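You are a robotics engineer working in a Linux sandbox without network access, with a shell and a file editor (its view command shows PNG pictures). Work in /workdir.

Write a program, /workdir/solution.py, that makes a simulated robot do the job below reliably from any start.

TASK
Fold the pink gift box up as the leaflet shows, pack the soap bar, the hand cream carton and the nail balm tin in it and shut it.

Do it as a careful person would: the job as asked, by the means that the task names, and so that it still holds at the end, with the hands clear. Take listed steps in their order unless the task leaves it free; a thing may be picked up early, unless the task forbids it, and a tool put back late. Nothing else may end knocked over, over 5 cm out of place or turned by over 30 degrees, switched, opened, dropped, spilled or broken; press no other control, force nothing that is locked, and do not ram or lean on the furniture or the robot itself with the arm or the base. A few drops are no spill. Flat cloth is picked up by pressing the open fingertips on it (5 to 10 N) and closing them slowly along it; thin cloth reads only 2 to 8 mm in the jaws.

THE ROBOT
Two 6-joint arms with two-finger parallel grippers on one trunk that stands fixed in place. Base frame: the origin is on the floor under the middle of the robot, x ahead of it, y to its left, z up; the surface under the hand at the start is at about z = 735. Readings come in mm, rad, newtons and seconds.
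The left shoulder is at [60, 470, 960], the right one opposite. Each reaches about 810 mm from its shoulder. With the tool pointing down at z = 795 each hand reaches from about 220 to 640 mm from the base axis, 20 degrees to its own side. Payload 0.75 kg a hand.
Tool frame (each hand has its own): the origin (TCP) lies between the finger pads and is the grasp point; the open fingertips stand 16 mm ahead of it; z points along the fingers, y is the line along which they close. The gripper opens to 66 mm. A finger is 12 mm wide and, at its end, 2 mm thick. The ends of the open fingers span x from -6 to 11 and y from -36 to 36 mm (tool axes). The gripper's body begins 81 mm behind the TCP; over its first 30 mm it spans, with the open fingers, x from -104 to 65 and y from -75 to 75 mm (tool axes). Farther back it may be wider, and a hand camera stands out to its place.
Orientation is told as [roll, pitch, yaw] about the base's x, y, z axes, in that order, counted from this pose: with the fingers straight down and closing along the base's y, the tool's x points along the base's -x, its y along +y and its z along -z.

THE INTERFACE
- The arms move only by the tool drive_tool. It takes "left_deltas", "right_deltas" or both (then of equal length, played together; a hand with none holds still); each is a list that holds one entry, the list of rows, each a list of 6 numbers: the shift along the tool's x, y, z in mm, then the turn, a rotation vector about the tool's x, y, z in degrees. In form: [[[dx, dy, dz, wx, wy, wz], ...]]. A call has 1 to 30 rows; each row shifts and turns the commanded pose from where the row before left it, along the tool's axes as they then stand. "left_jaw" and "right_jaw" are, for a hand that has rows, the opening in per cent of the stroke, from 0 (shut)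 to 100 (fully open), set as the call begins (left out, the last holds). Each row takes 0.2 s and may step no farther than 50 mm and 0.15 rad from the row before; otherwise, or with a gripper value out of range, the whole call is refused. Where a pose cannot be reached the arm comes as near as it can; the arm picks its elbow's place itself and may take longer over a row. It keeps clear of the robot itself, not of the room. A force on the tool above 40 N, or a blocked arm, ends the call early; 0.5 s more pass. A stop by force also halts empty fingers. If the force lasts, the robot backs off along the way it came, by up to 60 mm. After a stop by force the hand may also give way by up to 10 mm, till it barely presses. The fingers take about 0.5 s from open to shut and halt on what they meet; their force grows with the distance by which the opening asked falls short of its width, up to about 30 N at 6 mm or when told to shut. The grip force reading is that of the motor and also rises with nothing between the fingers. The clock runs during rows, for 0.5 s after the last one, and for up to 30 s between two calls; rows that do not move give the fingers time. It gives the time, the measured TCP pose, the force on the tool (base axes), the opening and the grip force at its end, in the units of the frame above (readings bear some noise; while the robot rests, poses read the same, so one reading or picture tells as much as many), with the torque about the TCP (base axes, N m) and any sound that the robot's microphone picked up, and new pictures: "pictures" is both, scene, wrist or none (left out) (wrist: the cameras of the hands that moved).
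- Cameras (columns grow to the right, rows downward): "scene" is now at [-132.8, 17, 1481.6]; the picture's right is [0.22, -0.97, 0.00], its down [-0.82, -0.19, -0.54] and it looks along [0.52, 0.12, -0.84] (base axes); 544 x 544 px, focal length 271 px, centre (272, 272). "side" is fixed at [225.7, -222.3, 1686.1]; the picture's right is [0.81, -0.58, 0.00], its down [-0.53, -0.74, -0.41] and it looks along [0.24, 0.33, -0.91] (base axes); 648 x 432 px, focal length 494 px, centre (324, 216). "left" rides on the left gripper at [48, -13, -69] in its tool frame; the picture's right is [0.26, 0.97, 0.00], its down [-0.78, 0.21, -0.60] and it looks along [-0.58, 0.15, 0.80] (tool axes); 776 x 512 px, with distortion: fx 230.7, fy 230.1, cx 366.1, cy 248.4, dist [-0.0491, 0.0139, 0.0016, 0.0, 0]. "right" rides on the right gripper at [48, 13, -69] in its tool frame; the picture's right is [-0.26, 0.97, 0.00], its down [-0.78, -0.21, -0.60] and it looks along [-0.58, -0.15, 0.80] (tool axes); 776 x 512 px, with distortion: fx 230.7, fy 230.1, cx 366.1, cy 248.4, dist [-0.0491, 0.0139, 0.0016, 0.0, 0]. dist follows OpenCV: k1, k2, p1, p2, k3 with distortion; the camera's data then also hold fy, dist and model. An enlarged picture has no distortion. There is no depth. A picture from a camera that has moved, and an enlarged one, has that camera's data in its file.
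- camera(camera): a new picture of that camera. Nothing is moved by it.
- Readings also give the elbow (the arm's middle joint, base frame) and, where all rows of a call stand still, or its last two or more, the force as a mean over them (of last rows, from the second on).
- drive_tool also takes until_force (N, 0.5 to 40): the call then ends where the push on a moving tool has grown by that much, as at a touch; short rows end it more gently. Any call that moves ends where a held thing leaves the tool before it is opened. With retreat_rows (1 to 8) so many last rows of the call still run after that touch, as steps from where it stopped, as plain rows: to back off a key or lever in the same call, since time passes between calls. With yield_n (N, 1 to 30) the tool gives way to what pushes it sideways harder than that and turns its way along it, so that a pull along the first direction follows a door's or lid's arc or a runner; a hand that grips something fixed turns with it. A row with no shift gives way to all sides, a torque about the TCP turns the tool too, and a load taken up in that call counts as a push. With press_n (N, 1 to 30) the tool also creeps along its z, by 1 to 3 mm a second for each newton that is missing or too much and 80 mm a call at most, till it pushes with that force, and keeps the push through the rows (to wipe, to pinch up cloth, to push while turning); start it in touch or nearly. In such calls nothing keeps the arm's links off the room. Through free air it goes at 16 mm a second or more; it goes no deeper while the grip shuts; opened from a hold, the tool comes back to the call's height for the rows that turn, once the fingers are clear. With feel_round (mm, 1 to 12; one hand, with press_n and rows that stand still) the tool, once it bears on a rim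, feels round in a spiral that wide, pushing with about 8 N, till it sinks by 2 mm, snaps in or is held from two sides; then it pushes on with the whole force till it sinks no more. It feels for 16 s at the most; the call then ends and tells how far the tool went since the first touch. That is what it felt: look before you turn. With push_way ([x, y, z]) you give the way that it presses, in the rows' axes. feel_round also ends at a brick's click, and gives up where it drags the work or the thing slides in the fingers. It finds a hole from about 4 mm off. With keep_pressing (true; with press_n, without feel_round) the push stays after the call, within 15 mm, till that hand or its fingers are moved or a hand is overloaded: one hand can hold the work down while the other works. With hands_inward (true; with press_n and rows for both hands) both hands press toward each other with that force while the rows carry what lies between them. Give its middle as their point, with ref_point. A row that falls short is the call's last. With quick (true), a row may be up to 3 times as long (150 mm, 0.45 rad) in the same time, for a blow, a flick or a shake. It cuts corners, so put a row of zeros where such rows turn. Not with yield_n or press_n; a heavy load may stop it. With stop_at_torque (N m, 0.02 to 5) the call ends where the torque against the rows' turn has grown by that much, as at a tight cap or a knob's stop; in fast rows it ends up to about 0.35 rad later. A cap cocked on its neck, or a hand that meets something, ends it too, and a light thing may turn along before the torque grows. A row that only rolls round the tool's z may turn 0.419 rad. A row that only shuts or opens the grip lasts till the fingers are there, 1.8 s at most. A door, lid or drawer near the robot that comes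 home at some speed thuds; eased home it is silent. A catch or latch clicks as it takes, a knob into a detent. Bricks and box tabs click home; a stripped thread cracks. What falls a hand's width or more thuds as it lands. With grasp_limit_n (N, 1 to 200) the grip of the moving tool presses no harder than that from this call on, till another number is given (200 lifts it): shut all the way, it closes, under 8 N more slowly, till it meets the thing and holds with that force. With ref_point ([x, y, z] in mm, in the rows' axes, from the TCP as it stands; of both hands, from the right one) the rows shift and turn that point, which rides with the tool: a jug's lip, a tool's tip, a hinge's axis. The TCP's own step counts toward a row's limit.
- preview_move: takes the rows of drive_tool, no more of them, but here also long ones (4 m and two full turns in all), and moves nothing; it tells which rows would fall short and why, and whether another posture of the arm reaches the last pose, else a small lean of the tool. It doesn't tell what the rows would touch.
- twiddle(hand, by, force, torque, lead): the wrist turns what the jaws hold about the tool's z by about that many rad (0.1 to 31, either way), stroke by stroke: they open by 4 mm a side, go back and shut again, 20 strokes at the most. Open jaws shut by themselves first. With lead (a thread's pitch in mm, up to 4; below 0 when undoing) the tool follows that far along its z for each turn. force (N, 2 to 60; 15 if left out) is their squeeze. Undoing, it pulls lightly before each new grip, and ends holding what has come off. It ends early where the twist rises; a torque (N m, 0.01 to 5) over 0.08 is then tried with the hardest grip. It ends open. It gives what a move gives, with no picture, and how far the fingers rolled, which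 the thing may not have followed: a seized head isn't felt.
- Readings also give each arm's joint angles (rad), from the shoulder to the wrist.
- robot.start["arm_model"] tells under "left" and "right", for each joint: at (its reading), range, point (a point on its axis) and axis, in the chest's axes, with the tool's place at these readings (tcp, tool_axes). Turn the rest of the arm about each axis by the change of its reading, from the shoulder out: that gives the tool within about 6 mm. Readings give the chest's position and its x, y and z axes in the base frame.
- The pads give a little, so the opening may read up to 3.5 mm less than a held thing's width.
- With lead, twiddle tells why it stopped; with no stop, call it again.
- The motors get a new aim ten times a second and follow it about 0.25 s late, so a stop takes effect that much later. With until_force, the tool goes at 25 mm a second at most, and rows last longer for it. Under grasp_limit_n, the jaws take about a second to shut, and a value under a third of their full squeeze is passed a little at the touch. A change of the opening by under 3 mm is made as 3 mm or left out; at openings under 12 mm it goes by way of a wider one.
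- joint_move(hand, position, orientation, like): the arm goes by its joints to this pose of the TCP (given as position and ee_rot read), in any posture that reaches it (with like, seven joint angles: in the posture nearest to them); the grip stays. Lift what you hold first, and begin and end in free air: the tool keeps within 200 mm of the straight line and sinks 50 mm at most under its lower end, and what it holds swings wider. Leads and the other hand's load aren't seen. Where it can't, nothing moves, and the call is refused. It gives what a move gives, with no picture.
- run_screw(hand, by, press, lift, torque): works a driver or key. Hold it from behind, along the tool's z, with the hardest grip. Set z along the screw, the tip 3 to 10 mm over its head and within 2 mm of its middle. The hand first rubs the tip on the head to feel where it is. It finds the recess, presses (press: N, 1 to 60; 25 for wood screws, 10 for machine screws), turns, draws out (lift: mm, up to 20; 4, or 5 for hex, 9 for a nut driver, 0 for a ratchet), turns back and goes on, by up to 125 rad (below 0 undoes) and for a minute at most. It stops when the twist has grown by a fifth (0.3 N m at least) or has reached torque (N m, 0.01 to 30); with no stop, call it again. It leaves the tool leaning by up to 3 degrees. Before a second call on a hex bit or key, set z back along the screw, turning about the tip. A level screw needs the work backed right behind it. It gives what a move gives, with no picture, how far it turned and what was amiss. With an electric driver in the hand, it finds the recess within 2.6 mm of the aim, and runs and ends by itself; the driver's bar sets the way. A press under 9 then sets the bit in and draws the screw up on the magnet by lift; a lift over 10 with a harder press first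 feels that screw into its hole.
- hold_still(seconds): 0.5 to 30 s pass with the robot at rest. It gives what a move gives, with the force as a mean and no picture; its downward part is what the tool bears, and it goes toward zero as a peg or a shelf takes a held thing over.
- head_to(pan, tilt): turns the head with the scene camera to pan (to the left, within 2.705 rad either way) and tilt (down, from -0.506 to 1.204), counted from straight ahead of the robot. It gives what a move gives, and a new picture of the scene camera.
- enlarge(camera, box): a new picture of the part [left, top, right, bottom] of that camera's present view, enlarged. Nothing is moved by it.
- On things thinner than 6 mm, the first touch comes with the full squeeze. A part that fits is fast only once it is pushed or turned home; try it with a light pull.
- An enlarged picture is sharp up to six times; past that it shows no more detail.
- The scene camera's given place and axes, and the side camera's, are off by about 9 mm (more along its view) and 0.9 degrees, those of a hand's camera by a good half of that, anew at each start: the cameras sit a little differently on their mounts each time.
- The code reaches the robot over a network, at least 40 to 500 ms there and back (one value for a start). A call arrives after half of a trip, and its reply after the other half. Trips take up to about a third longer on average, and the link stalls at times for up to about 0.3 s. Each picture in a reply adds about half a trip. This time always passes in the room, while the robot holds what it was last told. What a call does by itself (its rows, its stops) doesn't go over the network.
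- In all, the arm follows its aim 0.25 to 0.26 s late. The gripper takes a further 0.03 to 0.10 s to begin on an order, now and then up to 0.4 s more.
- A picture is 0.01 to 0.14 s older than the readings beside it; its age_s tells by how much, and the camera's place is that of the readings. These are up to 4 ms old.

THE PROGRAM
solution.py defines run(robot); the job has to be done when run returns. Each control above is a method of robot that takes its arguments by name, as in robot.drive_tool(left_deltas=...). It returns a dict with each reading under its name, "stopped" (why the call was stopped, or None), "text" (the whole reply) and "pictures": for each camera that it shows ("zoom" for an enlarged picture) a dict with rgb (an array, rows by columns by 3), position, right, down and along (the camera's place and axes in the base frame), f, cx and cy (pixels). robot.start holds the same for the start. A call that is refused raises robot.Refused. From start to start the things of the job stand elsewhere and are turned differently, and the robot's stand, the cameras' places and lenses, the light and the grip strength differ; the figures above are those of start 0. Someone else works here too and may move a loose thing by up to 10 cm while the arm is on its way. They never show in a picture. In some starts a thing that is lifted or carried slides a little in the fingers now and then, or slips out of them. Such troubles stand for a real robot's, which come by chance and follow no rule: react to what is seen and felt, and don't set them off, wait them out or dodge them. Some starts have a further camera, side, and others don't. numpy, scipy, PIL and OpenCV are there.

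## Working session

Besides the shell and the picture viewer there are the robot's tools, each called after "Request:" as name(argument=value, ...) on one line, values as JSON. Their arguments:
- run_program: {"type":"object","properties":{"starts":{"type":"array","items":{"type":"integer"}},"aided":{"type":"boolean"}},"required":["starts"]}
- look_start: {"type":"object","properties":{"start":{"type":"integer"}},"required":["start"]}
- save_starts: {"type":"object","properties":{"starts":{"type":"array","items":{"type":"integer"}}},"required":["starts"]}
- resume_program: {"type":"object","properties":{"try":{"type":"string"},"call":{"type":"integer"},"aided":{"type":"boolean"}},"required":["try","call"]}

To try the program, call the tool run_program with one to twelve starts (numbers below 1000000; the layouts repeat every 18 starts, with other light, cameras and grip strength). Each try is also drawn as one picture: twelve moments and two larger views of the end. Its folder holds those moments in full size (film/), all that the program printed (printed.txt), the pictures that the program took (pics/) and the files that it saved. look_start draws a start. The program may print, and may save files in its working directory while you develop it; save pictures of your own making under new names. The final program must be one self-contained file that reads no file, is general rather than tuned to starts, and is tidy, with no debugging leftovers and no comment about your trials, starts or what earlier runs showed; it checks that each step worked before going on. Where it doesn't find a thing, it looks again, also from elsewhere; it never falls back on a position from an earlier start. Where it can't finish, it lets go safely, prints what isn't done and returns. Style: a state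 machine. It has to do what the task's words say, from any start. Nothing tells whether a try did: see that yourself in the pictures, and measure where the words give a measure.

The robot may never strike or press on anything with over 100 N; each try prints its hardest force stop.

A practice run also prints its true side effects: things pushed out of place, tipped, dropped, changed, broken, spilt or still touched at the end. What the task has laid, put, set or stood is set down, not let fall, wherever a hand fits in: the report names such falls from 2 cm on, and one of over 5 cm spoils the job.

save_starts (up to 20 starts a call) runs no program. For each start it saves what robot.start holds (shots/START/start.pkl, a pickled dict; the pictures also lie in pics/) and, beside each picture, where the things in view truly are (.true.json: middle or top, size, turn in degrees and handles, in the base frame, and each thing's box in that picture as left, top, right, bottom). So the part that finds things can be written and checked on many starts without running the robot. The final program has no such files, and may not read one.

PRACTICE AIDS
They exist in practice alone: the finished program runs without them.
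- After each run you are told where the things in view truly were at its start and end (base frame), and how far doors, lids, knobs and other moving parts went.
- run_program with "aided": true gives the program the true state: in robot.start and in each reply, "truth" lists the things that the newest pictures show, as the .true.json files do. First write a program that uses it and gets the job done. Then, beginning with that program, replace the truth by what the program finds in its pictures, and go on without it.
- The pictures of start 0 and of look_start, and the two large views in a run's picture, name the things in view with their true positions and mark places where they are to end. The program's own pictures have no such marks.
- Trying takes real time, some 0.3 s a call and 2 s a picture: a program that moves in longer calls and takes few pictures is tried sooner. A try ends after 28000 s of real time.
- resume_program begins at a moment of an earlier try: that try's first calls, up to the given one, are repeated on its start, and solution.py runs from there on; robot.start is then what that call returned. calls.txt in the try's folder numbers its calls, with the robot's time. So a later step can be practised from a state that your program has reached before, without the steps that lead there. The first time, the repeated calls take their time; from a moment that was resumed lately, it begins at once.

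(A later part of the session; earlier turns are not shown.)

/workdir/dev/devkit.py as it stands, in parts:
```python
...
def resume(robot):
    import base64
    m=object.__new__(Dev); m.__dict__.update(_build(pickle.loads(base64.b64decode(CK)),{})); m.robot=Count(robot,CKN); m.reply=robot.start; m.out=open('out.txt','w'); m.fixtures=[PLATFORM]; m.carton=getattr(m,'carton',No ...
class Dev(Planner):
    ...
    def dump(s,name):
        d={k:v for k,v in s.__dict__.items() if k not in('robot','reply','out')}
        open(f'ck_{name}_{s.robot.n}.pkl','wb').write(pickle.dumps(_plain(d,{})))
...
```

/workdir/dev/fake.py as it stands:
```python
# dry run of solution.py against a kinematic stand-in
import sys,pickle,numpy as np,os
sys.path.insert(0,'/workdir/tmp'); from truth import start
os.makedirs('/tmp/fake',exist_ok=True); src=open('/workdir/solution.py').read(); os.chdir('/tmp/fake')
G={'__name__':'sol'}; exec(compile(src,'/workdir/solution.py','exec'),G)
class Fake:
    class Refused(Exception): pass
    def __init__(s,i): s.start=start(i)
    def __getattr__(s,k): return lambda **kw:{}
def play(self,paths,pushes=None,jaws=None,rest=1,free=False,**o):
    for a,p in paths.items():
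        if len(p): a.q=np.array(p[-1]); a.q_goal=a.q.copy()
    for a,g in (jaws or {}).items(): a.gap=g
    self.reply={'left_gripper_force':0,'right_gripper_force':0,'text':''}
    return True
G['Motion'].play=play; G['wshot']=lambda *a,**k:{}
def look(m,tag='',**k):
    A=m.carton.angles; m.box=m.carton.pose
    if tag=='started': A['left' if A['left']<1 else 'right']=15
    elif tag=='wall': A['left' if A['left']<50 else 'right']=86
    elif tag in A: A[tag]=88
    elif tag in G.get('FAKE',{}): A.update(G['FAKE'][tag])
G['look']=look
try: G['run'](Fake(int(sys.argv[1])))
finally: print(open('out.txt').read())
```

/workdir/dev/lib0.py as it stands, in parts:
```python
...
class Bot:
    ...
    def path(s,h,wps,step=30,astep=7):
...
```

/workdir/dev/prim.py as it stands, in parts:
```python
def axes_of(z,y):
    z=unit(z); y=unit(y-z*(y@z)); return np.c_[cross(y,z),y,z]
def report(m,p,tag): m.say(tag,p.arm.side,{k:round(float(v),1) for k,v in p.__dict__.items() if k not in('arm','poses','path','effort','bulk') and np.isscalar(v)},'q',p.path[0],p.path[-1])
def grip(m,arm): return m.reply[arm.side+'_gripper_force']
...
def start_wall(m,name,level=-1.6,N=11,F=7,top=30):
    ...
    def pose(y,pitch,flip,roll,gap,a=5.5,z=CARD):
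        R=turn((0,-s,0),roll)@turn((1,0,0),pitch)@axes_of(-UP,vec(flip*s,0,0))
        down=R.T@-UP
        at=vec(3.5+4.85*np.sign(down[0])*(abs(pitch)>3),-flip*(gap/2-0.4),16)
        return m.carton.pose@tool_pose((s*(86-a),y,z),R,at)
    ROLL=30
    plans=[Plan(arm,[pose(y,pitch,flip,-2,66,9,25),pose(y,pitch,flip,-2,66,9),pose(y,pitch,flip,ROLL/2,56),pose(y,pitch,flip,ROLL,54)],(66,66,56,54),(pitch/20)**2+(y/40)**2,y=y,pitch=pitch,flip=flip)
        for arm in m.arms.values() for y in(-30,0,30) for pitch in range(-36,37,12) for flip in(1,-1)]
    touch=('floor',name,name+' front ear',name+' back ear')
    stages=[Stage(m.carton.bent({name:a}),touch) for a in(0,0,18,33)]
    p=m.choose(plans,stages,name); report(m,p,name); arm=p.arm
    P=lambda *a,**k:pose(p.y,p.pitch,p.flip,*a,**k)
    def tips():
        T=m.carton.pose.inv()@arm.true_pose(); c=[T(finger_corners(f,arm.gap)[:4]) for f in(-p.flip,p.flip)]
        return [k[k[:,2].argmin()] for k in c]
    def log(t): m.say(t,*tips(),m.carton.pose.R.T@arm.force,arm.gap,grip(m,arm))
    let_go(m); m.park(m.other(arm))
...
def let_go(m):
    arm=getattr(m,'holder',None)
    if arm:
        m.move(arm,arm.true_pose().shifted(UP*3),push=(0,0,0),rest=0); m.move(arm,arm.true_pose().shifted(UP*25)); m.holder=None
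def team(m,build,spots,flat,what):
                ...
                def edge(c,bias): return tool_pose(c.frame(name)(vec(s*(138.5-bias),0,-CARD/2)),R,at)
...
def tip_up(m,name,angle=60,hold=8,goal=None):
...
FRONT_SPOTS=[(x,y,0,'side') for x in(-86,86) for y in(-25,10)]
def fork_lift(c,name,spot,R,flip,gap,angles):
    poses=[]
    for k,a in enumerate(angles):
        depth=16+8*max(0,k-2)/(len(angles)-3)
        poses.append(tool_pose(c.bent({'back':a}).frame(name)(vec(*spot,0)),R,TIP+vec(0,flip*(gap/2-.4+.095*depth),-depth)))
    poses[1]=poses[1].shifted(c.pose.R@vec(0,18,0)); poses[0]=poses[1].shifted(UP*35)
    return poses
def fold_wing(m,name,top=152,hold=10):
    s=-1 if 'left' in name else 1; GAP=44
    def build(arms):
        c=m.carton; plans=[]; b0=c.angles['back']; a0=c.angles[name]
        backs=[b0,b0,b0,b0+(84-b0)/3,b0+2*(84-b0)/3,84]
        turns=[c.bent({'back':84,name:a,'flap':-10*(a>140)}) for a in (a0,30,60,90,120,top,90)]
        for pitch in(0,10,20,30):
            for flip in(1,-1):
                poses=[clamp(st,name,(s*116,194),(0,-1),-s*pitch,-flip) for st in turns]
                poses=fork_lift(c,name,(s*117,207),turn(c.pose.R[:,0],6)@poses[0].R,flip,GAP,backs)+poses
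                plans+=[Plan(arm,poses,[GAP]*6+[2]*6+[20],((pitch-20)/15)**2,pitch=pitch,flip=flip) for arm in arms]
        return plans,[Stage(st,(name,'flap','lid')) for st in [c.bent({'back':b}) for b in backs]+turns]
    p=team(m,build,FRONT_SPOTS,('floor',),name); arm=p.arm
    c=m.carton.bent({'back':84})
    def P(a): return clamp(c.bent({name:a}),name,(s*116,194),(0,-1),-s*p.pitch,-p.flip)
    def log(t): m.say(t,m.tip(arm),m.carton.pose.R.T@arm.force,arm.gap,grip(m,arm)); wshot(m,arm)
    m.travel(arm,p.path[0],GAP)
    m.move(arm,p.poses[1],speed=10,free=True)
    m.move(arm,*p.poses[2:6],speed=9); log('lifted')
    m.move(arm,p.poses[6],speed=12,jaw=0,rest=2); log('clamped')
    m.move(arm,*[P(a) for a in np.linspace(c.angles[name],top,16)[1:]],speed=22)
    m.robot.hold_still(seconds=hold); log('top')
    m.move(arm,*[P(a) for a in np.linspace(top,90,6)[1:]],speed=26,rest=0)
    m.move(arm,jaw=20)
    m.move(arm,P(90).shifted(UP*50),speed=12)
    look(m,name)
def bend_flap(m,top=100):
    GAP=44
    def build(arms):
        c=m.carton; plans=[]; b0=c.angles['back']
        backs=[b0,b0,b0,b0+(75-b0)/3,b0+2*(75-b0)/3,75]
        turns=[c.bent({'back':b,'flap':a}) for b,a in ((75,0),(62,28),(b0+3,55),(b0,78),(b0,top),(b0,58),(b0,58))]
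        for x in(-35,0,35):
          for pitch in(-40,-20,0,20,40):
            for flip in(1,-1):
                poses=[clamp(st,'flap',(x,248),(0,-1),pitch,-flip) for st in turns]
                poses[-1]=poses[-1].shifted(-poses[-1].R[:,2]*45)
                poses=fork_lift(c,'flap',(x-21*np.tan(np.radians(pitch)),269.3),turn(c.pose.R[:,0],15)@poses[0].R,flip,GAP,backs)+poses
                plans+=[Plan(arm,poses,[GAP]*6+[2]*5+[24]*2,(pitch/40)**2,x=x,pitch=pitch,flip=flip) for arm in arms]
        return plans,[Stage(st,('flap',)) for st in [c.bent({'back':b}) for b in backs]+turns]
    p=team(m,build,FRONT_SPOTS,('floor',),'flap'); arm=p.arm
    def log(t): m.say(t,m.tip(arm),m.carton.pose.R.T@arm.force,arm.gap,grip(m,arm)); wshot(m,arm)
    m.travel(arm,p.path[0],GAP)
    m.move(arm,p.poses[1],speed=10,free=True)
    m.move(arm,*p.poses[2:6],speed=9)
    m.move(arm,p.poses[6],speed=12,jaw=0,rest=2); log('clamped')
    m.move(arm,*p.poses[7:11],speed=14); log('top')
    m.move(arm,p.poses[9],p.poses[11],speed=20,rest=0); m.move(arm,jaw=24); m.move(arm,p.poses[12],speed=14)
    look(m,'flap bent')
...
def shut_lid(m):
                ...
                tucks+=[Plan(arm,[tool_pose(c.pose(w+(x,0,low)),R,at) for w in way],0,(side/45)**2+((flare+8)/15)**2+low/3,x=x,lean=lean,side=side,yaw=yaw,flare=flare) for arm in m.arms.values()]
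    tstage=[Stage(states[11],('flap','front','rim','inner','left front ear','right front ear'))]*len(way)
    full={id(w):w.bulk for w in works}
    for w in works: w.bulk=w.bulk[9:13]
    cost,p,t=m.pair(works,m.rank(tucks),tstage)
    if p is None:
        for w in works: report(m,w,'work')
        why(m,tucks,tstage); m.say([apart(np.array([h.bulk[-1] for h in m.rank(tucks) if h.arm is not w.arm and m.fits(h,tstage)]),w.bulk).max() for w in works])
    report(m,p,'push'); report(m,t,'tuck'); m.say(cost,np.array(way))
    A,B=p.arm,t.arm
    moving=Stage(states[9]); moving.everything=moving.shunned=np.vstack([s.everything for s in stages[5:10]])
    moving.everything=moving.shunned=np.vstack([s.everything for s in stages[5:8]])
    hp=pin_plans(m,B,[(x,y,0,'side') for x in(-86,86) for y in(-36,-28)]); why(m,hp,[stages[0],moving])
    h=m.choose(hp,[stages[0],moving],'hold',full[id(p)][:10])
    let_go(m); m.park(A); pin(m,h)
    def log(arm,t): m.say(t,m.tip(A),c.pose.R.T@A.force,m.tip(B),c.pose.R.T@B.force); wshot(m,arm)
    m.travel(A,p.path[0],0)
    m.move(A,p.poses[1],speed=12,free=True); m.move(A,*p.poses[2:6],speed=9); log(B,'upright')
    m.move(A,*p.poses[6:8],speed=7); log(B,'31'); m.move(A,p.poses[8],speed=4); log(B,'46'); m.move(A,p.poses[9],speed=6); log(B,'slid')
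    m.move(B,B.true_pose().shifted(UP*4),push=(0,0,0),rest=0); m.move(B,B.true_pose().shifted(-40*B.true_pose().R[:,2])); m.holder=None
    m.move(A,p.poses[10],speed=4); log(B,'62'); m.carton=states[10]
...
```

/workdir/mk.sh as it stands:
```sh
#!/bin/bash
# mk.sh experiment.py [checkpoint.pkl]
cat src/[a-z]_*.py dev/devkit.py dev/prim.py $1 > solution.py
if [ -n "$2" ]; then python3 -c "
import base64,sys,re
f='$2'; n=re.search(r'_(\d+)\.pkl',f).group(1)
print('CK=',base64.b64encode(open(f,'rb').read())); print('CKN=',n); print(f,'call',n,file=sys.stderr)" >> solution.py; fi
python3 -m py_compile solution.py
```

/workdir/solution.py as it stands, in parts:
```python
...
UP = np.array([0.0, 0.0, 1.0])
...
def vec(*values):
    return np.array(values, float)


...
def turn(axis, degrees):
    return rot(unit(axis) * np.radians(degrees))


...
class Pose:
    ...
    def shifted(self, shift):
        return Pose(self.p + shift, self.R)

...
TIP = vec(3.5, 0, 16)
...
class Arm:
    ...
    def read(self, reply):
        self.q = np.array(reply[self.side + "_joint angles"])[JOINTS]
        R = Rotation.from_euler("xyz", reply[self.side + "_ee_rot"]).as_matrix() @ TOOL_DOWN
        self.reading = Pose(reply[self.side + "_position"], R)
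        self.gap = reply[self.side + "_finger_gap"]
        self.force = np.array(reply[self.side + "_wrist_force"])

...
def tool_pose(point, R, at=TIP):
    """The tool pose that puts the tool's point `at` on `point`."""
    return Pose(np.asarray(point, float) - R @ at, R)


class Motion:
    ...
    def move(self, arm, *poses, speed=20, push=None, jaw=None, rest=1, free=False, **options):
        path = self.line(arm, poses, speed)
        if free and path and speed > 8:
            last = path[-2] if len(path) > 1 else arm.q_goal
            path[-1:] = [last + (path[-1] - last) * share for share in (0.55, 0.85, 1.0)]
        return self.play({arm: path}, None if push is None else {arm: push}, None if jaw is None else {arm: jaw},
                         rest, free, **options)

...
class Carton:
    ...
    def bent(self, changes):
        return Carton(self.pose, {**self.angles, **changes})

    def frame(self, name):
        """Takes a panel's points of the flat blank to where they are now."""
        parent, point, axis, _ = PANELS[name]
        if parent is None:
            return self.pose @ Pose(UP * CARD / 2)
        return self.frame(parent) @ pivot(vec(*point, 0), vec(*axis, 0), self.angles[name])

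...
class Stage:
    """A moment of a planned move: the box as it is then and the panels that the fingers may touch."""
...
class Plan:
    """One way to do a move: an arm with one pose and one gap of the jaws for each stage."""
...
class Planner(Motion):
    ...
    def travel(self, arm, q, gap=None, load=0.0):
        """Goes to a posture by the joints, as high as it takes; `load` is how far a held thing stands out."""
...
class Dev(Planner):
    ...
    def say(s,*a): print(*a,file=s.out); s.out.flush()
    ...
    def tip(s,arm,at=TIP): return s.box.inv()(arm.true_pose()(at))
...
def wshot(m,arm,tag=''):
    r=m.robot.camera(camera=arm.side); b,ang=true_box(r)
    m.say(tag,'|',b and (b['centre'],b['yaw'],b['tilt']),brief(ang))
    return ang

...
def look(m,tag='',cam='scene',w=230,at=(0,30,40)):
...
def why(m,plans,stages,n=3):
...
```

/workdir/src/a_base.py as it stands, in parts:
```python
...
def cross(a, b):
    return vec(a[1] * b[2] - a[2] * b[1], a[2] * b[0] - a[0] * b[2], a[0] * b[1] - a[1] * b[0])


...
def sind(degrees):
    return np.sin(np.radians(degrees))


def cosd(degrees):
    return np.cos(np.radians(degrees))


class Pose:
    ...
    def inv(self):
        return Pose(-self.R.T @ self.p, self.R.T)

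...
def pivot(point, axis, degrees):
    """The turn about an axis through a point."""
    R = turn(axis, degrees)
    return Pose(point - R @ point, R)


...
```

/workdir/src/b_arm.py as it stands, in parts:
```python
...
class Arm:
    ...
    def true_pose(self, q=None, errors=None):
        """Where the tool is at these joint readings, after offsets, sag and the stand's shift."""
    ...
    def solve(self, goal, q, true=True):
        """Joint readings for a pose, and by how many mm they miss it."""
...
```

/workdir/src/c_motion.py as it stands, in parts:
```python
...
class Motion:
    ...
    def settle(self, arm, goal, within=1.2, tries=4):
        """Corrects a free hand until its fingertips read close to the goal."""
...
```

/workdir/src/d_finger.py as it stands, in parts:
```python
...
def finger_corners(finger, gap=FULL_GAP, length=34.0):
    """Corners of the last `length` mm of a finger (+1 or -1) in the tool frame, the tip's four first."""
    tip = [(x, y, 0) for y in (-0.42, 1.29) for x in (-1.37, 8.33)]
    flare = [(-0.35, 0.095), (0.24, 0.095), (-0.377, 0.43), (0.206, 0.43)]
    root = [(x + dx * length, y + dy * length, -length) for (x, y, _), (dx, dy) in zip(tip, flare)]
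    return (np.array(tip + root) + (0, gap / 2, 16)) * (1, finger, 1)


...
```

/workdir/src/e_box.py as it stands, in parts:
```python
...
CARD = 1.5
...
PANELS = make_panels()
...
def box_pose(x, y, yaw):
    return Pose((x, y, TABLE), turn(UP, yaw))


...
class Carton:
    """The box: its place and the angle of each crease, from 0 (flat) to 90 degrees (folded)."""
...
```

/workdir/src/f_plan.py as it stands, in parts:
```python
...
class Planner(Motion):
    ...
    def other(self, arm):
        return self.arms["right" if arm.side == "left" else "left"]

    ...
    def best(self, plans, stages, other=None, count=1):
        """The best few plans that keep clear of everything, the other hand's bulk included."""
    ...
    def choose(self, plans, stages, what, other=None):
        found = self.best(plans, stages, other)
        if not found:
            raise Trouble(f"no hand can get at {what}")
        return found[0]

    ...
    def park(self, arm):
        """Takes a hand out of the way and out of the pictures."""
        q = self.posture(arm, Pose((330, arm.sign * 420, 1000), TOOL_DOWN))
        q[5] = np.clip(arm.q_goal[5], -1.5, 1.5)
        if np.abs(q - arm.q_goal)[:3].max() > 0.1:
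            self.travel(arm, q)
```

View /workdir/tmp/a.png

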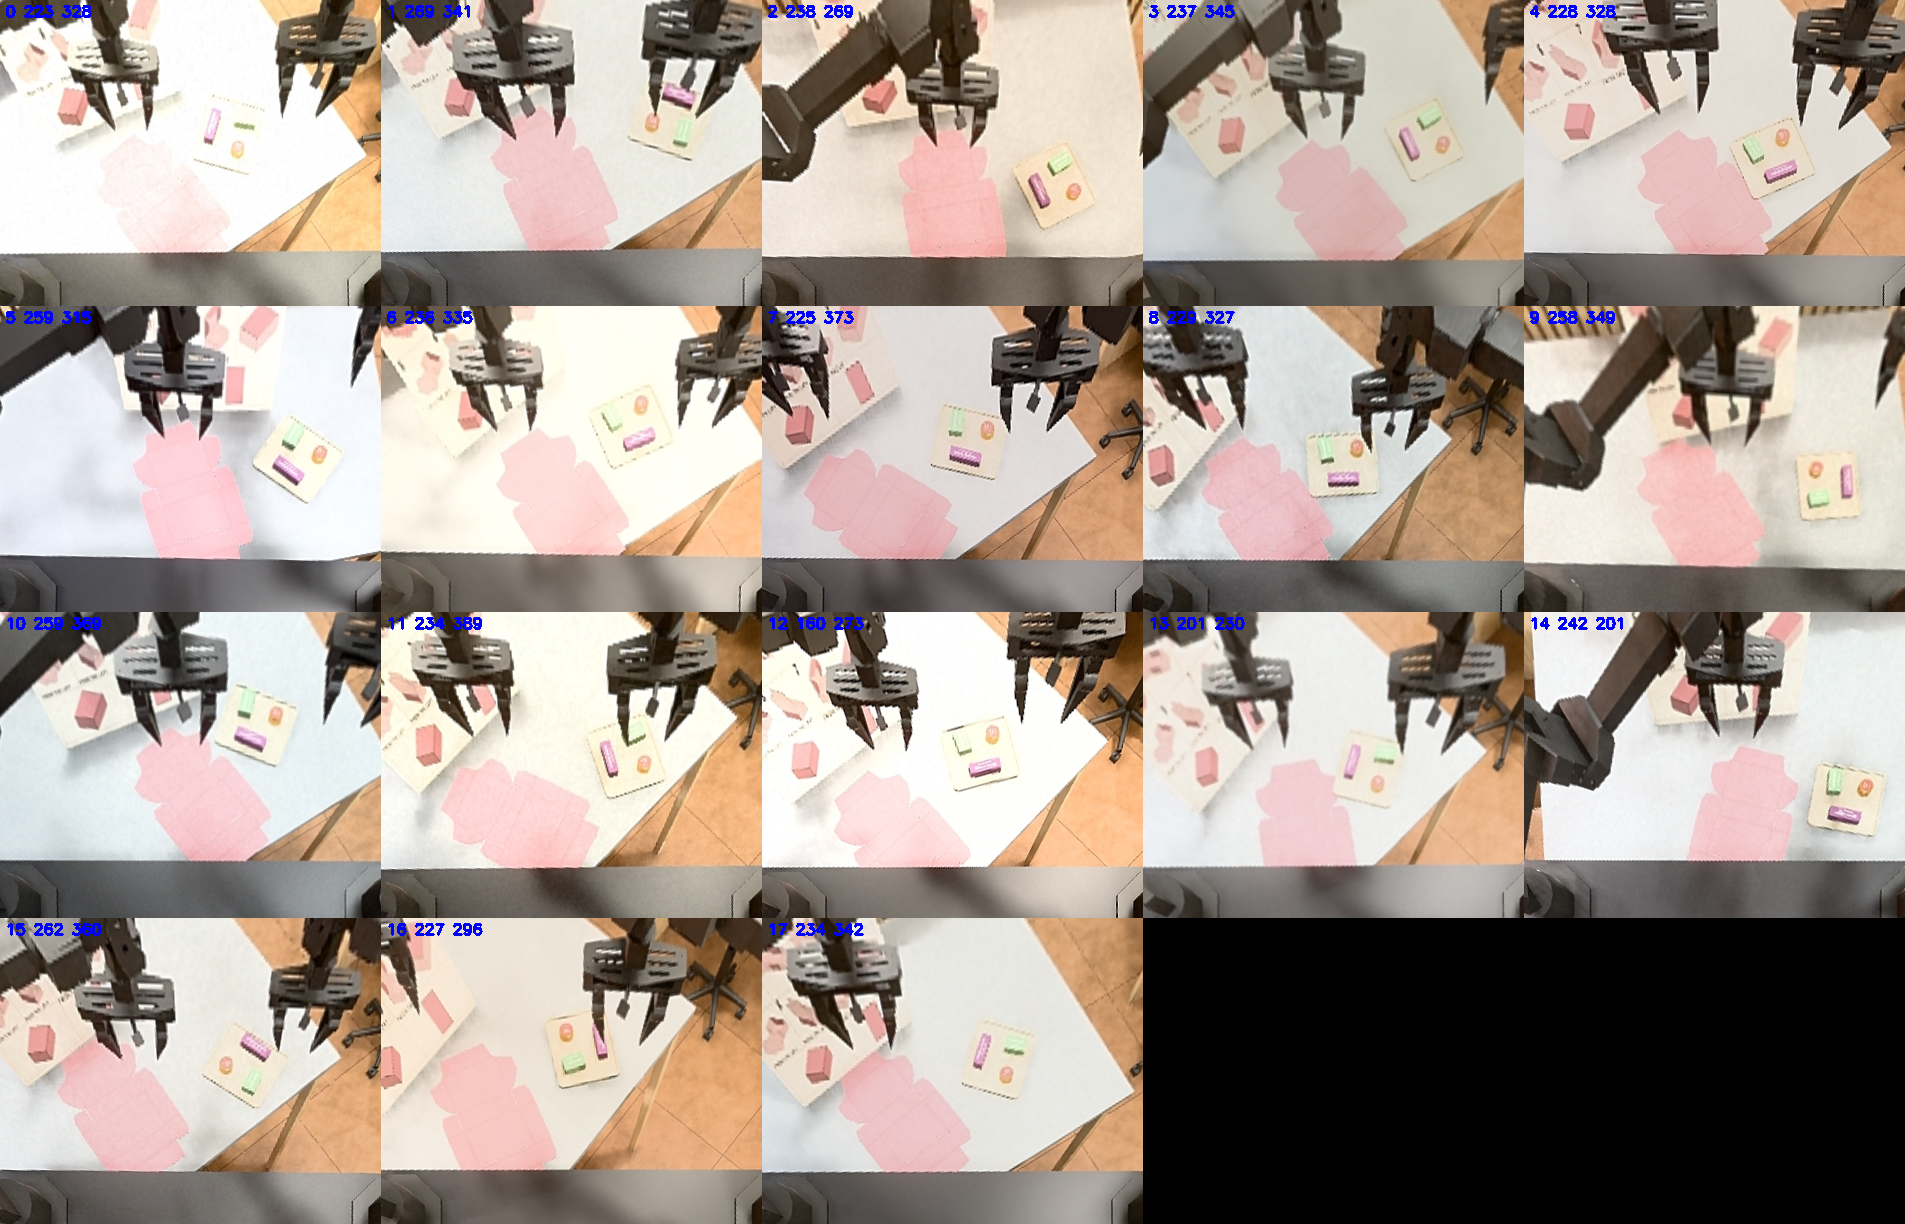

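```bash
cd /workdir && python3 - <<'E'
s=open('dev/prim.py').read()
a=s.index("def fold_wing"); b=s.index("def bend_flap")
s=s[:a]+'''def fold_wing(m,name,top=163,hold=10):
    s=-1 if 'left' in name else 1; GAP=44
    def W(c,a,pitch,last,flip):
        k=np.clip((a-115)/30,0,1); F=c.bent({'back':84,name:a}).frame(name); n=F.R[:,2]
        return tool_pose(F(vec(s*120,198,0)),turn(n,-s*(pitch+(last-pitch)*k))@axes_of(-F.R[:,1],-flip*n),TIP-(0,0,7))
    def build(arms):
        c=m.carton; plans=[]; b0=c.angles['back']; a0=c.angles[name]
        backs=[b0,b0,b0,b0+(84-b0)/3,b0+2*(84-b0)/3,84]; A=(a0,30,60,90,115,145,155,95)
        turns=[c.bent({'back':84,name:a,'flap':-10*(a>140)}) for a in A]
        for pitch in(0,10,20,30):
          for last in(25,35):
            for flip in(1,-1):
                poses=[W(c,a,pitch,last,flip) for a in A]
                poses=fork_lift(c,name,(s*117,207),turn(c.pose.R[:,0],6)@poses[0].R,flip,GAP,backs)+poses
                plans+=[Plan(arm,poses,[GAP]*6+[2]*7+[20],((pitch-last)/30)**2+(last<30),pitch=pitch,last=last,flip=flip) for arm in arms]
        return plans,[Stage(st,(name,'flap','lid')) for st in [c.bent({'back':b}) for b in backs]+turns]
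    p=team(m,build,FRONT_SPOTS,('floor',),name); arm=p.arm
    c=m.carton
    def P(a): return W(c,a,p.pitch,p.last,p.flip)
    def log(t): m.say(t,m.tip(arm),m.carton.pose.R.T@arm.force,arm.gap,grip(m,arm)); wshot(m,arm)
    m.travel(arm,p.path[0],GAP)
    m.move(arm,p.poses[1],speed=10,free=True)
    m.move(arm,*p.poses[2:6],speed=9); log('lifted')
    m.move(arm,p.poses[6],speed=12,jaw=0,rest=2); log('clamped')
    m.move(arm,*[P(a) for a in np.linspace(c.angles[name],115,12)[1:]],speed=22); log(115)
    m.move(arm,*[P(a) for a in np.linspace(115,top,7)[1:]],speed=22)
    m.robot.hold_still(seconds=hold); log('top')
    m.move(arm,*[P(a) for a in np.linspace(top,95,8)[1:]],speed=26,rest=0)
    m.move(arm,jaw=20)
    m.move(arm,P(95).shifted(UP*50),speed=12)
    look(m,name)
'''+s[b:]
s=s.replace("; why(m,hp,[stages[0],moving])","").replace("; m.say(cost,np.array(way))","")
open('dev/prim.py','w').write(s)
E
grep -n "tip_up\|fold_wing" runs/029_start5/solution.py | tail -5; head -30 runs/029_start5/out.txt | cut -c1-200
```

```text
1116:def tip_up(m,name,angle=60,hold=8,goal=None):
1239:def fold_wing(m,name,top=152,hold=10):
1315:    tip_up(m,'back',angle=80,goal=box_pose(335,30,-66)); tip_up(m,'back',angle=0,goal=box_pose(305,5,-88)); m.dump('back')
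1316:    fold_wing(m,'left wing'); m.dump('lw')
1317:    fold_wing(m,'right wing'); m.dump('rw')
top left {'cost': 1.7, 'room': 15.7, 'x': -70.0, 'lean': 27.0, 'az': 150.0, 'yaw': 180.0} q [0.9 0.4 1.9 0.7 0.6 0.8] [0.9 0.5 1.9 0.8 0.6 0.7]
locked | moved [-1.6 -0.8] 0.2 tilt 0 fro=90 rim=87 inn=92 lef=89 lfe=87 lbe=87 rig=89 rfe=88 rbe=88
tip up left {'cost': 4.8, 'room': 4.1, 'pitch': 20.0, 'flip': -1.0, 's': -1.0, 'y': 0.0} q [ 1.1  0.5  1.7 -0.4  0.9  1.8] [ 1.2  0.5  1.8 -0.4  0.9  1.9]
clamped 0.8 19.8
dragged | moved [ 0.4 -0.6] -0.3 tilt 0 fro=90 rim=87 inn=92 lef=89 lfe=87 lbe=87 rig=89 rfe=88 rbe=88
[-2.4 -0.8  3.5] 0.8
top | ([380.0, 50.0, 796.0], -66.0, 80) fro=90 rim=87 inn=92 bac=80 lef=89 lfe=90 lbe=89 rig=89 rbe=89
tipped | moved [0.3 0.4] 0.4 tilt 0 fro=90 rim=87 inn=92 bac=35 lef=89 lfe=90 lbe=87 rig=89 rfe=88 rbe=87
tip up right {'cost': 0.0, 'room': 27.0, 'pitch': 0.0, 'flip': 1.0, 's': 1.0, 'y': 0.0} q [ 1.   0.7  1.2 -0.   1.1  0.6] [ 1.   0.5  1.6 -0.1  0.9  1.1]
clamped 0.8 20.2
dragged | moved [-0.7  2.3] 0.3 tilt 0 fro=90 rim=87 inn=92 bac=35 lef=89 lfe=90 lbe=87 rig=89 rfe=88 rbe=87
tipped | moved [0.2 0.1] 0.1 tilt 0 fro=90 rim=87 inn=92 bac=34 lef=89 lfe=90 lbe=87 rig=89 rfe=88 rbe=87
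planning 0.0 0.4 cost 3.4636629944472226
pin right {'cost': 2.4, 'room': 7.6, 'x': 86.0, 'y': -25.0, 'lean': 60.0, 'az': 180.0, 'yaw': 180.0} q [ 0.8  0.5  2.3 -1.1 -0.8  2. ] [ 0.8  0.6  2.2 -1.1 -0.9  2. ]
pinned [-0.3  0.   7.4]
held | moved [ 0.2 -0. ] -0.1 tilt 0 fro=90 rim=87 inn=92 bac=34 lef=89 lfe=90 lbe=87 rig=89 rfe=88 rbe=87
left wing left {'cost': 2.3, 'room': 6.1, 'pitch': 10.0, 'flip': 1.0} q [ 0.6  0.7  1.2  0.2  1.2 -0.9] [ 0.9  0.5  1.5 -0.   1.2  1. ]
apart [116.8]
lifted [-115.6   53.3  126.9] [ 2.8  2.5 -0.9] 44.0 0.1
 | ([306.0, 6.0, 736.0], -87.0, 0) fro=90 rim=87 inn=92 lid=6 lef=89 lbe=89 lw=3 rig=89 rbe=89
clamped [-117.9   71.7  133.3] [-1.2 -2.7 -1.6] 0.8 20.1
 | ([302.0, 8.0, 738.0], -84.0, 1) fro=90 rim=87 inn=92 bac=78 lid=5 lbe=89 lw=-3 rig=89 rbe=89
top [-58.3  63.1 137. ] [-5.8 -2.1  0.6] 1.6 19.8
 | ([301.0, 8.0, 740.0], -84.0, 2) fro=90 rim=87 inn=92 bac=75 lid=4 fla=-20 lbe=89 lw=146 rig=90 rbe=89
left wing | moved [-1.4 -6.4] 4.4 tilt 2 fro=90 rim=87 inn=92 bac=32 lef=89 lfe=90 lbe=88 lw=86 rig=91 rfe=88 rbe=88
planning 0.0 0.4 cost 4.395224663288212
pin left {'cost': 2.3, 'room': 7.6, 'x': -86.0, 'y': 10.0, 'lean': 60.0, 'az': 0.0, 'yaw': 180.0} q [ 0.7  0.5  2.3 -0.9 -0.8  1.9] [ 0.7  0.5  2.3 -0.8 -0.8  1.9]
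pinned [-2.1  1.2  8.6]
held | moved [0.8 0.1] -0.1 tilt 0 fro=90 rim=87 inn=92 bac=31 lef=90 lfe=90 lbe=88 lw=86 rig=90 rfe=88 rbe=88
right wing right {'cost': 3.3, 'room': 6.7, 'pitch': 10.0, 'flip': -1.0} q [ 0.7  0.8  0.9  0.1  1.2 -1. ] [ 1.   0.5  1.4 -0.1  1.2  1. ]
```

```bash
cd /workdir && cat > dev/e25.py <<'E'
FAKE={'flap bent':{'flap':51}}
def run(robot):
    m=resume(robot)
    fold_wing(m,'left wing'); m.dump('lw')
    fold_wing(m,'right wing'); m.dump('rw')
    bend_flap(m)
    tip_up(m,'back',0,goal=box_pose(335,20,-68)); m.dump('out')
    shut_lid(m)
E
./mk.sh dev/e25.py runs/029_start5/ck_back_273.pkl && python3 dev/fake.py 5 2>&1 | cut -c1-220 | grep -E "\{|Trouble|rror|why"
```

```text
why: ranked 4 of 32
   left {'cost': 4.7, 'room': -5.1, 'pitch': 20.0, 'last': 25.0, 'flip': 1.0} q [ 0.6  0.6  1.4  0.4  1.  -1.1] [ 1.   0.4  1.5 -0.2  1.1  1.3]
   left {'cost': 4.9, 'room': -5.1, 'pitch': 10.0, 'last': 25.0, 'flip': 1.0} q [ 0.6  0.7  1.2  0.2  1.2 -0.9] [ 0.9  0.5  1.5 -0.   1.2  1.1]
   left {'cost': 5.4, 'room': -5.1, 'pitch': 0.0, 'last': 25.0, 'flip': 1.0} q [ 0.7  0.8  1.   0.   1.3 -0.8] [0.9 0.5 1.4 0.1 1.3 1. ]
    if not works: why(m,plans,stages); raise Trouble('no hand for '+what)
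sol.Trouble: no hand for left wingruns/029_start5/ck_back_273.pkl call 273
```

```bash
cd /workdir && python3 dev/fake.py 5 2>&1 | cut -c1-220 | grep -E "table"
```

```text
    table,fix,forefix,finger,body,fore [114.3  54.   27.   77.6  -5.1  96.4] [ 1  0  0 12 12 12]
    table,fix,forefix,finger,body,fore [127.6  54.   27.   77.6  -5.1  96.4] [ 1  0  0 12 12 12]
    table,fix,forefix,finger,body,fore [139.4  54.   27.   77.6  -5.1  96.4] [ 1  0  0 12 12 12]
```

```bash
cd /workdir && cat >> dev/prim.py <<'E'
def crease(name):
    "middle of a panel's crease in the flat blank, the way out from it, the way along it, the panel's width"
    _,point,axis,outline=PANELS[name]; axis=vec(*axis,0); out=cross(UP,axis); P=np.c_[outline,np.zeros(len(outline))]
    d=(P-vec(*point,0))@out; r=d.max(); edge=P[d>r-0.5]
    return edge.mean(0)-r*out,out,axis,r
def rocked(c):
    "the box rocked back onto its lid"
    return Carton(pivot(c.pose((0,59.5,CARD/2)),c.pose.R[:,0],-c.angles['back'])@c.pose,c.angles)
def fold_flat(m,name,top,inset,ROLL=35,N=12,F=7,level=-1.6):
    mid,out,axis,r=crease(name); wall=name in('left','right')
    def pose(c,y,pitch,flip,roll,gap,a,z=3.5):
        R=turn(axis,roll)@turn(out,pitch)@axes_of(-UP,flip*out)
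        down=R.T@-UP
        at=vec(3.5+4.85*np.sign(down[0])*(abs(pitch)>3),-flip*(gap/2-0.4),16)
        return c.pose@tool_pose(mid-a*out+y*axis+z*UP,R,at)
    if top>120:
        alpha=180-top-1.5; last=85-np.degrees(np.arctan2(r*sind(alpha),r*cosd(alpha)-inset))
    else: last=ROLL
    c=m.carton; base=c if wall else rocked(c); a1=62-r
    plans=[Plan(arm,[pose(c,y,pitch,flip,*k) for k in((-2,66,a1,25),(-2,66,a1),(ROLL/2,60,a1),(ROLL,58,a1),(last,10,inset))],(66,66,60,58,10),(pitch/20)**2+(y/40)**2,y=y,pitch=pitch,flip=flip)
        for arm in m.arms.values() for y in((0,) if 'wing' in name else(-30,0,30)) for pitch in range(-36,37,12) for flip in(1,-1)]
    touch=('floor',name,name+' front ear',name+' back ear') if wall else('lid',name)
    stages=[Stage(base.bent({name:a}),touch) for a in(0,0,22,45,top)]
    if not m.best(plans,stages): why(m,plans,stages)
    p=m.choose(plans,stages,name); report(m,p,name); arm=p.arm
    P=lambda *a,**k:pose(m.carton,p.y,p.pitch,p.flip,*a,**k)
    def tips():
        T=m.carton.pose.inv()@arm.true_pose(); c=[T(finger_corners(f,arm.gap)[:2]) for f in(-p.flip,p.flip)]
        return [vec((k[k[:,2].argmin()]-mid)@out,k[:,2].min()) for k in c]
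    def log(t): m.say(t,*tips(),m.carton.pose.R.T@arm.force,arm.gap,grip(m,arm))
    def lifted(g,share=1):
        spot=m.carton.pose(mid)
        return g.shifted(pivot(m.carton.pose((0,59.5,0)),m.carton.pose.R[:,0],share*m.carton.angles['back']*(not wall))(spot)-spot)
    let_go(m); m.park(m.other(arm))
    m.travel(arm,arm.solve(lifted(p.poses[0]),p.path[0])[0],66)
    for stroke in range(6):
        rest=m.carton.angles[name]
        a0=min(inset,62.5-r*cosd(rest)+0.09*r*sind(rest))
        g=P(level,66,a0,9)
        m.move(arm,lifted(g),free=True); m.settle(arm,lifted(g),1.2,2)
        if not wall and m.carton.angles['back']>2: m.move(arm,*[lifted(g,k) for k in(.75,.5,.25,0)],speed=8,rest=0)
        m.move(arm,P(level,66,a0),speed=2,rest=0)
        m.move(arm,push=np.linspace(arm.push,(0,0,-N),3),rest=1); log('down')
        a0=-tips()[0][0]; g0=a0+r*cosd(rest)-0.09*r*sind(rest)-1.5
        m.move(arm,P(level,g0,a0),speed=1,jaw=g0,rest=1)
        m.move(arm,jaw=0,grasp_limit_n=F,rest=2); log('closed')
        d=max(1,r*sind(rest)); way=[]
        for roll in np.linspace(0,ROLL,9)[1:]:
            th=roll+np.degrees(np.arcsin(min(1,(d+a0*sind(roll))/r))); gap=a0*cosd(roll)+r*cosd(th-roll)-0.095*d
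            way.append(P(roll,gap,a0))
            if th>top: break
        m.move(arm,*way,speed=6); log('rolled %.0f %.1f'%(th,gap)); wshot(m,arm)
        done=arm.gap>2 and th>min(top,82)
        if done and top>120:
            m.move(arm,P(last,10,a0),speed=3,push=(0,0,-16),jaw=0,grasp_limit_n=14,rest=2); log('shut'); roll=last
            m.robot.hold_still(seconds=8); log('held'); wshot(m,arm)
        m.move(arm,P(roll,66,a0),jaw=66,rest=1,speed=12,grasp_limit_n=200,push=(0,0,-6))
        m.move(arm,P(level,66,a0),speed=12,rest=0)
        m.move(arm,P(level,66,a0,9),push=(0,0,0),speed=4)
        if not wall and m.carton.angles['back']>2: m.move(arm,*[lifted(g,k) for k in(.25,.5,.75,1)],speed=8)
        if done: m.move(arm,lifted(P(level,66,a0,62)))
        look(m,'stroke')
        if done: break
E
cat > dev/e26.py <<'E'
def run(robot):
    m=resume(robot)
    fold_flat(m,'left',147,20)
    fold_flat(m,'right',147,20)
E
sed -i "s/    elif tag=='wall'/    elif tag=='stroke': k=sys._getframe(1).f_locals; A[k['name']]=0.615*(k['top'] if k['done'] else k['th'])-4\n    elif tag=='wall'/" dev/fake.py
./mk.sh dev/e26.py runs/033_start9/ck_cal_*.pkl && python3 dev/fake.py 9 2>&1 | cut -c1-220 | grep -E "\{|Trouble|rror|why|table|rolled"
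```

```text
left left {'cost': 1.8, 'room': 22.0, 'y': 0.0, 'pitch': 0.0, 'flip': 1.0} q [ 0.9  0.5  2.  -0.   0.7  1.5] [ 0.9  1.1  1.  -0.1  1.7  1.6]
rolled 42 60.2 [14.7 20.8] [14.  20.3] [ 1.8  1.  -0.3] 0 0
rolled 68 54.9 [ 6.9 19.3] [ 6.2 18.8] [ 1.8  1.  -0.3] 0 0
rolled 91 42.4 [-2.6 15.7] [-3.3 15.2] [ 1.8  1.  -0.3] 0 0
rolled 125 12.4 [-14.9   7.1] [-15.6   6.6] [ 1.8  1.  -0.3] 0 0
rolled 125 11.6 [-15.2   6.8] [-15.9   6.4] [ 1.8  1.  -0.3] 0 0
rolled 125 11.6 [-15.2   6.8] [-15.9   6.4] [ 1.8  1.  -0.3] 0 0
right right {'cost': 4.8, 'room': 8.8, 'y': 30.0, 'pitch': 24.0, 'flip': -1.0} q [ 1.   0.7  1.6 -0.4  0.5  0.7] [ 1.3  1.1  1.  -0.9  1.2  0.9]
rolled 42 60.2 [14.7 20.8] [14.  20.3] [0.3 1.6 0.4] 0 0
rolled 68 54.9 [ 6.9 19.3] [ 6.2 18.8] [0.3 1.6 0.4] 0 0
rolled 91 42.4 [-2.6 15.7] [-3.3 15.2] [0.3 1.6 0.4] 0 0
rolled 125 12.4 [-14.9   7.1] [-15.6   6.6] [0.3 1.6 0.4] 0 0
rolled 125 11.6 [-15.2   6.9] [-15.9   6.4] [0.3 1.6 0.4] 0 0
rolled 125 11.6 [-15.2   6.9] [-15.9   6.4] [0.3 1.6 0.4] 0 0runs/033_start9/ck_cal_25.pkl call 25
```

Request:
resume_program(try="033_start9", call=25, aided=true)

```text
start 9: the program ran to its end; ended at 292 s after 108 calls; force stops 0; side effects: none; picture: runs/034_start9/film.png
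truly, at the start (base frame, mm): pink gift box middle [354.0, 65.0, 736.0], turned -58.0 degrees; soap bar middle [428.0, -264.0, 749.0], turned -79.0 degrees; pink gift box inside top [355.0, 66.0, 737.0], turned -58.0 degrees; hand cream carton middle [480.0, -347.0, 749.0], turned 3.0 degrees; nail balm tin middle [518.0, -256.0, 748.0], turned -85.0 degrees; gift goods tray middle [476.0, -296.0, 739.0], turned -85.0 degrees; pink gift box right side middle [414.0, -30.0, 736.0], turned to -0.0 degrees (shut 90.0, open 0.0); pink gift box front wall middle [281.0, 20.0, 736.0], turned to -0.0 degrees (shut 90.0, open 0.0); pink gift box right front ear middle [340.0, -76.0, 736.0], turned to -0.0 degrees (shut 90.0, open 0.0); pink gift box wall top middle [257.0, 4.0, 736.0], turned to -0.0 degrees (shut 90.0, open 0.0); pink gift box inner wall middle [234.0, -10.0, 736.0], turned to -0.0 degrees (shut 90.0, open 0.0); pink gift box back wall middle [427.0, 111.0, 736.0], turned to -0.0 degrees (shut 90.0, open 0.0); pink gift box right back ear middle [485.0, 16.0, 736.0], turned to 0.0 degrees (shut 90.0, open 0.0); pink gift box left side middle [294.0, 160.0, 736.0], turned to -0.0 degrees (shut 90.0, open 0.0); pink gift box left front ear middle [221.0, 114.0, 736.0], turned to -0.0 degrees (shut 90.0, open 0.0); pink gift box left back ear middle [367.0, 205.0, 736.0], turned to 0.0 degrees (shut 90.0, open 0.0)
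truly, at the end (base frame, mm): pink gift box middle [352.0, 73.0, 736.0], turned -61.0 degrees; soap bar middle [428.0, -264.0, 749.0], turned -79.0 degrees; pink gift box inside top [353.0, 73.0, 737.0], turned -61.0 degrees; hand cream carton middle [480.0, -347.0, 749.0], turned 3.0 degrees; nail balm tin middle [518.0, -256.0, 748.0], turned -85.0 degrees; pink gift box right side middle [394.0, -4.0, 762.0], turned to 85.9 degrees (shut 90.0, open 0.0); pink gift box right front ear middle [319.0, -46.0, 762.0], turned to 0.6 degrees (shut 90.0, open 0.0); pink gift box right back ear middle [469.0, 37.0, 762.0], turned to 0.6 degrees (shut 90.0, open 0.0); pink gift box front wall middle [277.0, 31.0, 736.0], turned to 0.0 degrees (shut 90.0, open 0.0); pink gift box back wall middle [427.0, 114.0, 736.0], turned to -0.0 degrees (shut 90.0, open 0.0); pink gift box wall top middle [252.0, 18.0, 736.0], turned to 0.0 degrees (shut 90.0, open 0.0); pink gift box inner wall middle [228.0, 4.0, 736.0], turned to 0.0 degrees (shut 90.0, open 0.0); pink gift box left side middle [309.0, 151.0, 762.0], turned to 83.5 degrees (shut 90.0, open 0.0); pink gift box right lid wing middle [551.0, 66.0, 736.0], turned to 0.3 degrees (shut 90.0, open 0.0); pink gift box left front ear middle [234.0, 109.0, 762.0], turned to 0.3 degrees (shut 90.0, open 0.0); pink gift box left back ear middle [384.0, 191.0, 762.0], turned to 0.3 degrees (shut 90.0, open 0.0)
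truly, parts that move: pink gift box right side turns from 90 (shut) to 0 (open) degrees: -0 at the start, -0 to 144.9 on the way, 85.9 at the end; pink gift box front wall turns from 90 (shut) to 0 (open) degrees: -0 at the start, -0 to 0.2 on the way, 0 at the end; pink gift box right front ear turns from 90 (shut) to 0 (open) degrees: -0 at the start, -14.7 to 0.6 on the way, 0.6 at the end; pink gift box wall top turns from 90 (shut) to 0 (open) degrees: -0 at the start, -0 to 0.1 on the way, 0 at the end; pink gift box inner wall turns from 90 (shut) to 0 (open) degrees: -0 at the start, -0 to -0 on the way, 0 at the end; pink gift box back wall turns from 90 (shut) to 0 (open) degrees: -0 at the start, -0.1 to 0.1 on the way, -0 at the end; pink gift box right back ear turns from 90 (shut) to 0 (open) degrees: 0 at the start, -14.7 to 0.6 on the way, 0.6 at the end; pink gift box left side turns from 90 (shut) to 0 (open) degrees: -0 at the start, -0 to 142.5 on the way, 83.5 at the end
```

```bash
cd /workdir && cut -c1-200 $(ls -d runs/*|tail -1)/out.txt
```

```text
left left {'cost': 1.8, 'room': 22.0, 'y': 0.0, 'pitch': 0.0, 'flip': 1.0} q [ 0.9  0.5  2.  -0.   0.7  1.5] [ 0.9  1.1  1.  -0.1  1.7  1.6]
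down [-8.7  3.1] [56.   1.3] [ 1.  -0.1 19.4] 65.5 0.1
closed [-6.9  3.5] [52.5  2.3] [-6.6 -0.4 18.7] 60.2 6.7
rolled 42 59.2 [-6.2  5.5] [37.5 36.4] [-6.9  1.5 18.9] 54.3 4.5
 | ([353.0, 66.0, 736.0], -58.0, 0) lef=41
stroke | moved [ 3.3 -0.5] -0.0 tilt 0 lef=16
down [-11.7   3. ] [53.   1.4] [ 1.5  1.2 18. ] 65.5 0.1
closed [-10.    3.3] [48.5  1.8] [-3.5 -0.2 14.3] 59.4 6.0
rolled 59 56.2 [-7.4  5.4] [32.8 34.3] [-7.  -0.3 17.3] 50.4 5.4
 | ([355.0, 63.0, 736.0], -58.0, 0) lef=60
stroke | moved [ 2.7 -0.2] -0.0 tilt 0 lef=28
down [-16.7   3.2] [48.5  1.4] [ 1.8  0.4 20.2] 66.1 0.0
closed [0.5 3.7] [13.7  3.1] [ 3.7 -0.4 10.7] 14.0 2.9
rolled 75 51.5 [7.2 7.3] [8.3 8.1] [-5.3  1.3  4.5] 2.2 8.5
 | ([352.0, 69.0, 737.0], -58.0, 1) lef=118
stroke | moved [9.9 0.2] 0.7 tilt 0 lef=61
down [-20.5   3.7] [44.7  1.7] [-2.7  0.1 17.6] 66.1 0.0
closed [-12.2   3.7] [3.8 3.2] [ 1.4 -0.6 14.1] 16.8 5.4
rolled 125 12.5 [-13.4   4.4] [-7.4  9. ] [-12.4   0.5  23.6] 8.4 8.3
 | ([360.0, 54.0, 736.0], -58.0, 0) lef=142 lfe=-7 lbe=-7
shut [-12.9   5.1] [-8.1  9. ] [-13.3   0.2  29.2] 7.0 14.6
held [-12.9   5.1] [-8.1  9. ] [-13.3   0.2  29.2] 7.0 14.6
 | ([360.0, 53.0, 736.0], -58.0, 0) lef=142 lfe=-10 lbe=-10
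stroke | moved [ 2.7 -1.7] -0.7 tilt 0 lef=84
right right {'cost': 4.5, 'room': 9.1, 'y': 0.0, 'pitch': 24.0, 'flip': 1.0} q [ 0.9  0.7  1.5 -0.3  0.5 -2.5] [ 1.2  1.1  1.  -0.9  1.2 -2.2]
down [-9.2  2.7] [55.4  0.7] [ 2.4 -5.3 17.9] 65.5 0.1
closed [-8.7  3.1] [53.1  1.2] [ 1.   0.2 14.3] 62.7 6.7
rolled 42 59.6 [-1.6  4.7] [41.8 35. ] [ 3.2 -5.9 18.7] 53.8 4.3
 | ([363.0, 49.0, 736.0], -58.0, 0) lef=84 rig=40
stroke | moved [-5.7  0.4] -0.6 tilt 0 lef=84 rig=16
down [-14.4   3.3] [50.5  1.3] [ 1.3 -3.3 17.4] 65.8 0.0
closed [-13.6   2.9] [49.6  0.8] [ 2.8 -2.5 16.1] 64.1 6.8
rolled 61 57.6 [-8.3  4.9] [34.5 34.4] [ 3.5 -6.4 20.9] 52.9 5.5
 | ([360.0, 54.0, 736.0], -58.0, 0) lef=84 rig=62
stroke | moved [-3.1 -1.5] -0.2 tilt 0 lef=84 rig=28
down [-16.6   4.1] [48.3  2. ] [ 0.6  0.2 13.2] 65.8 0.1
closed [-11.3   4.1] [13.   3.1] [-4.1  3.8 12.8] 25.2 2.8
rolled 76 51.1 [4.9 4.8] [4.8 4.8] [ 1.3 -0.2  8.2] 0.8 22.8
 | ([357.0, 50.0, 736.0], -59.0, 0) lef=84 rig=124
stroke | moved [-13.3   3.9] -1.6 tilt 0 lef=84 rig=65
down [-21.    3.2] [43.4  1. ] [ 1.5 -1.1 16. ] 65.2 0.1
closed [-14.7   3.5] [6.6 2.9] [ 1.1 -2.  17.1] 22.1 6.3
rolled 125 12.7 [-12.9   5.5] [-4.7 11.3] [ 3.1 -3.  20.3] 10.9 5.4
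 | ([357.0, 66.0, 736.0], -60.0, 0) lef=84 rig=143 rfe=-9 rbe=-9
shut [-11.3   6. ] [-5.1 10.8] [ 6.6 -6.8 25.8] 8.7 12.5
held [-11.3   6. ] [-5.1 10.8] [ 6.6 -6.8 25.8] 8.7 12.5
 | ([357.0, 67.0, 736.0], -60.0, 0) lef=84 rig=145 rfe=-15 rbe=-15
stroke | moved [-4.4  1.2] -0.8 tilt 0 lef=84 rig=86
```

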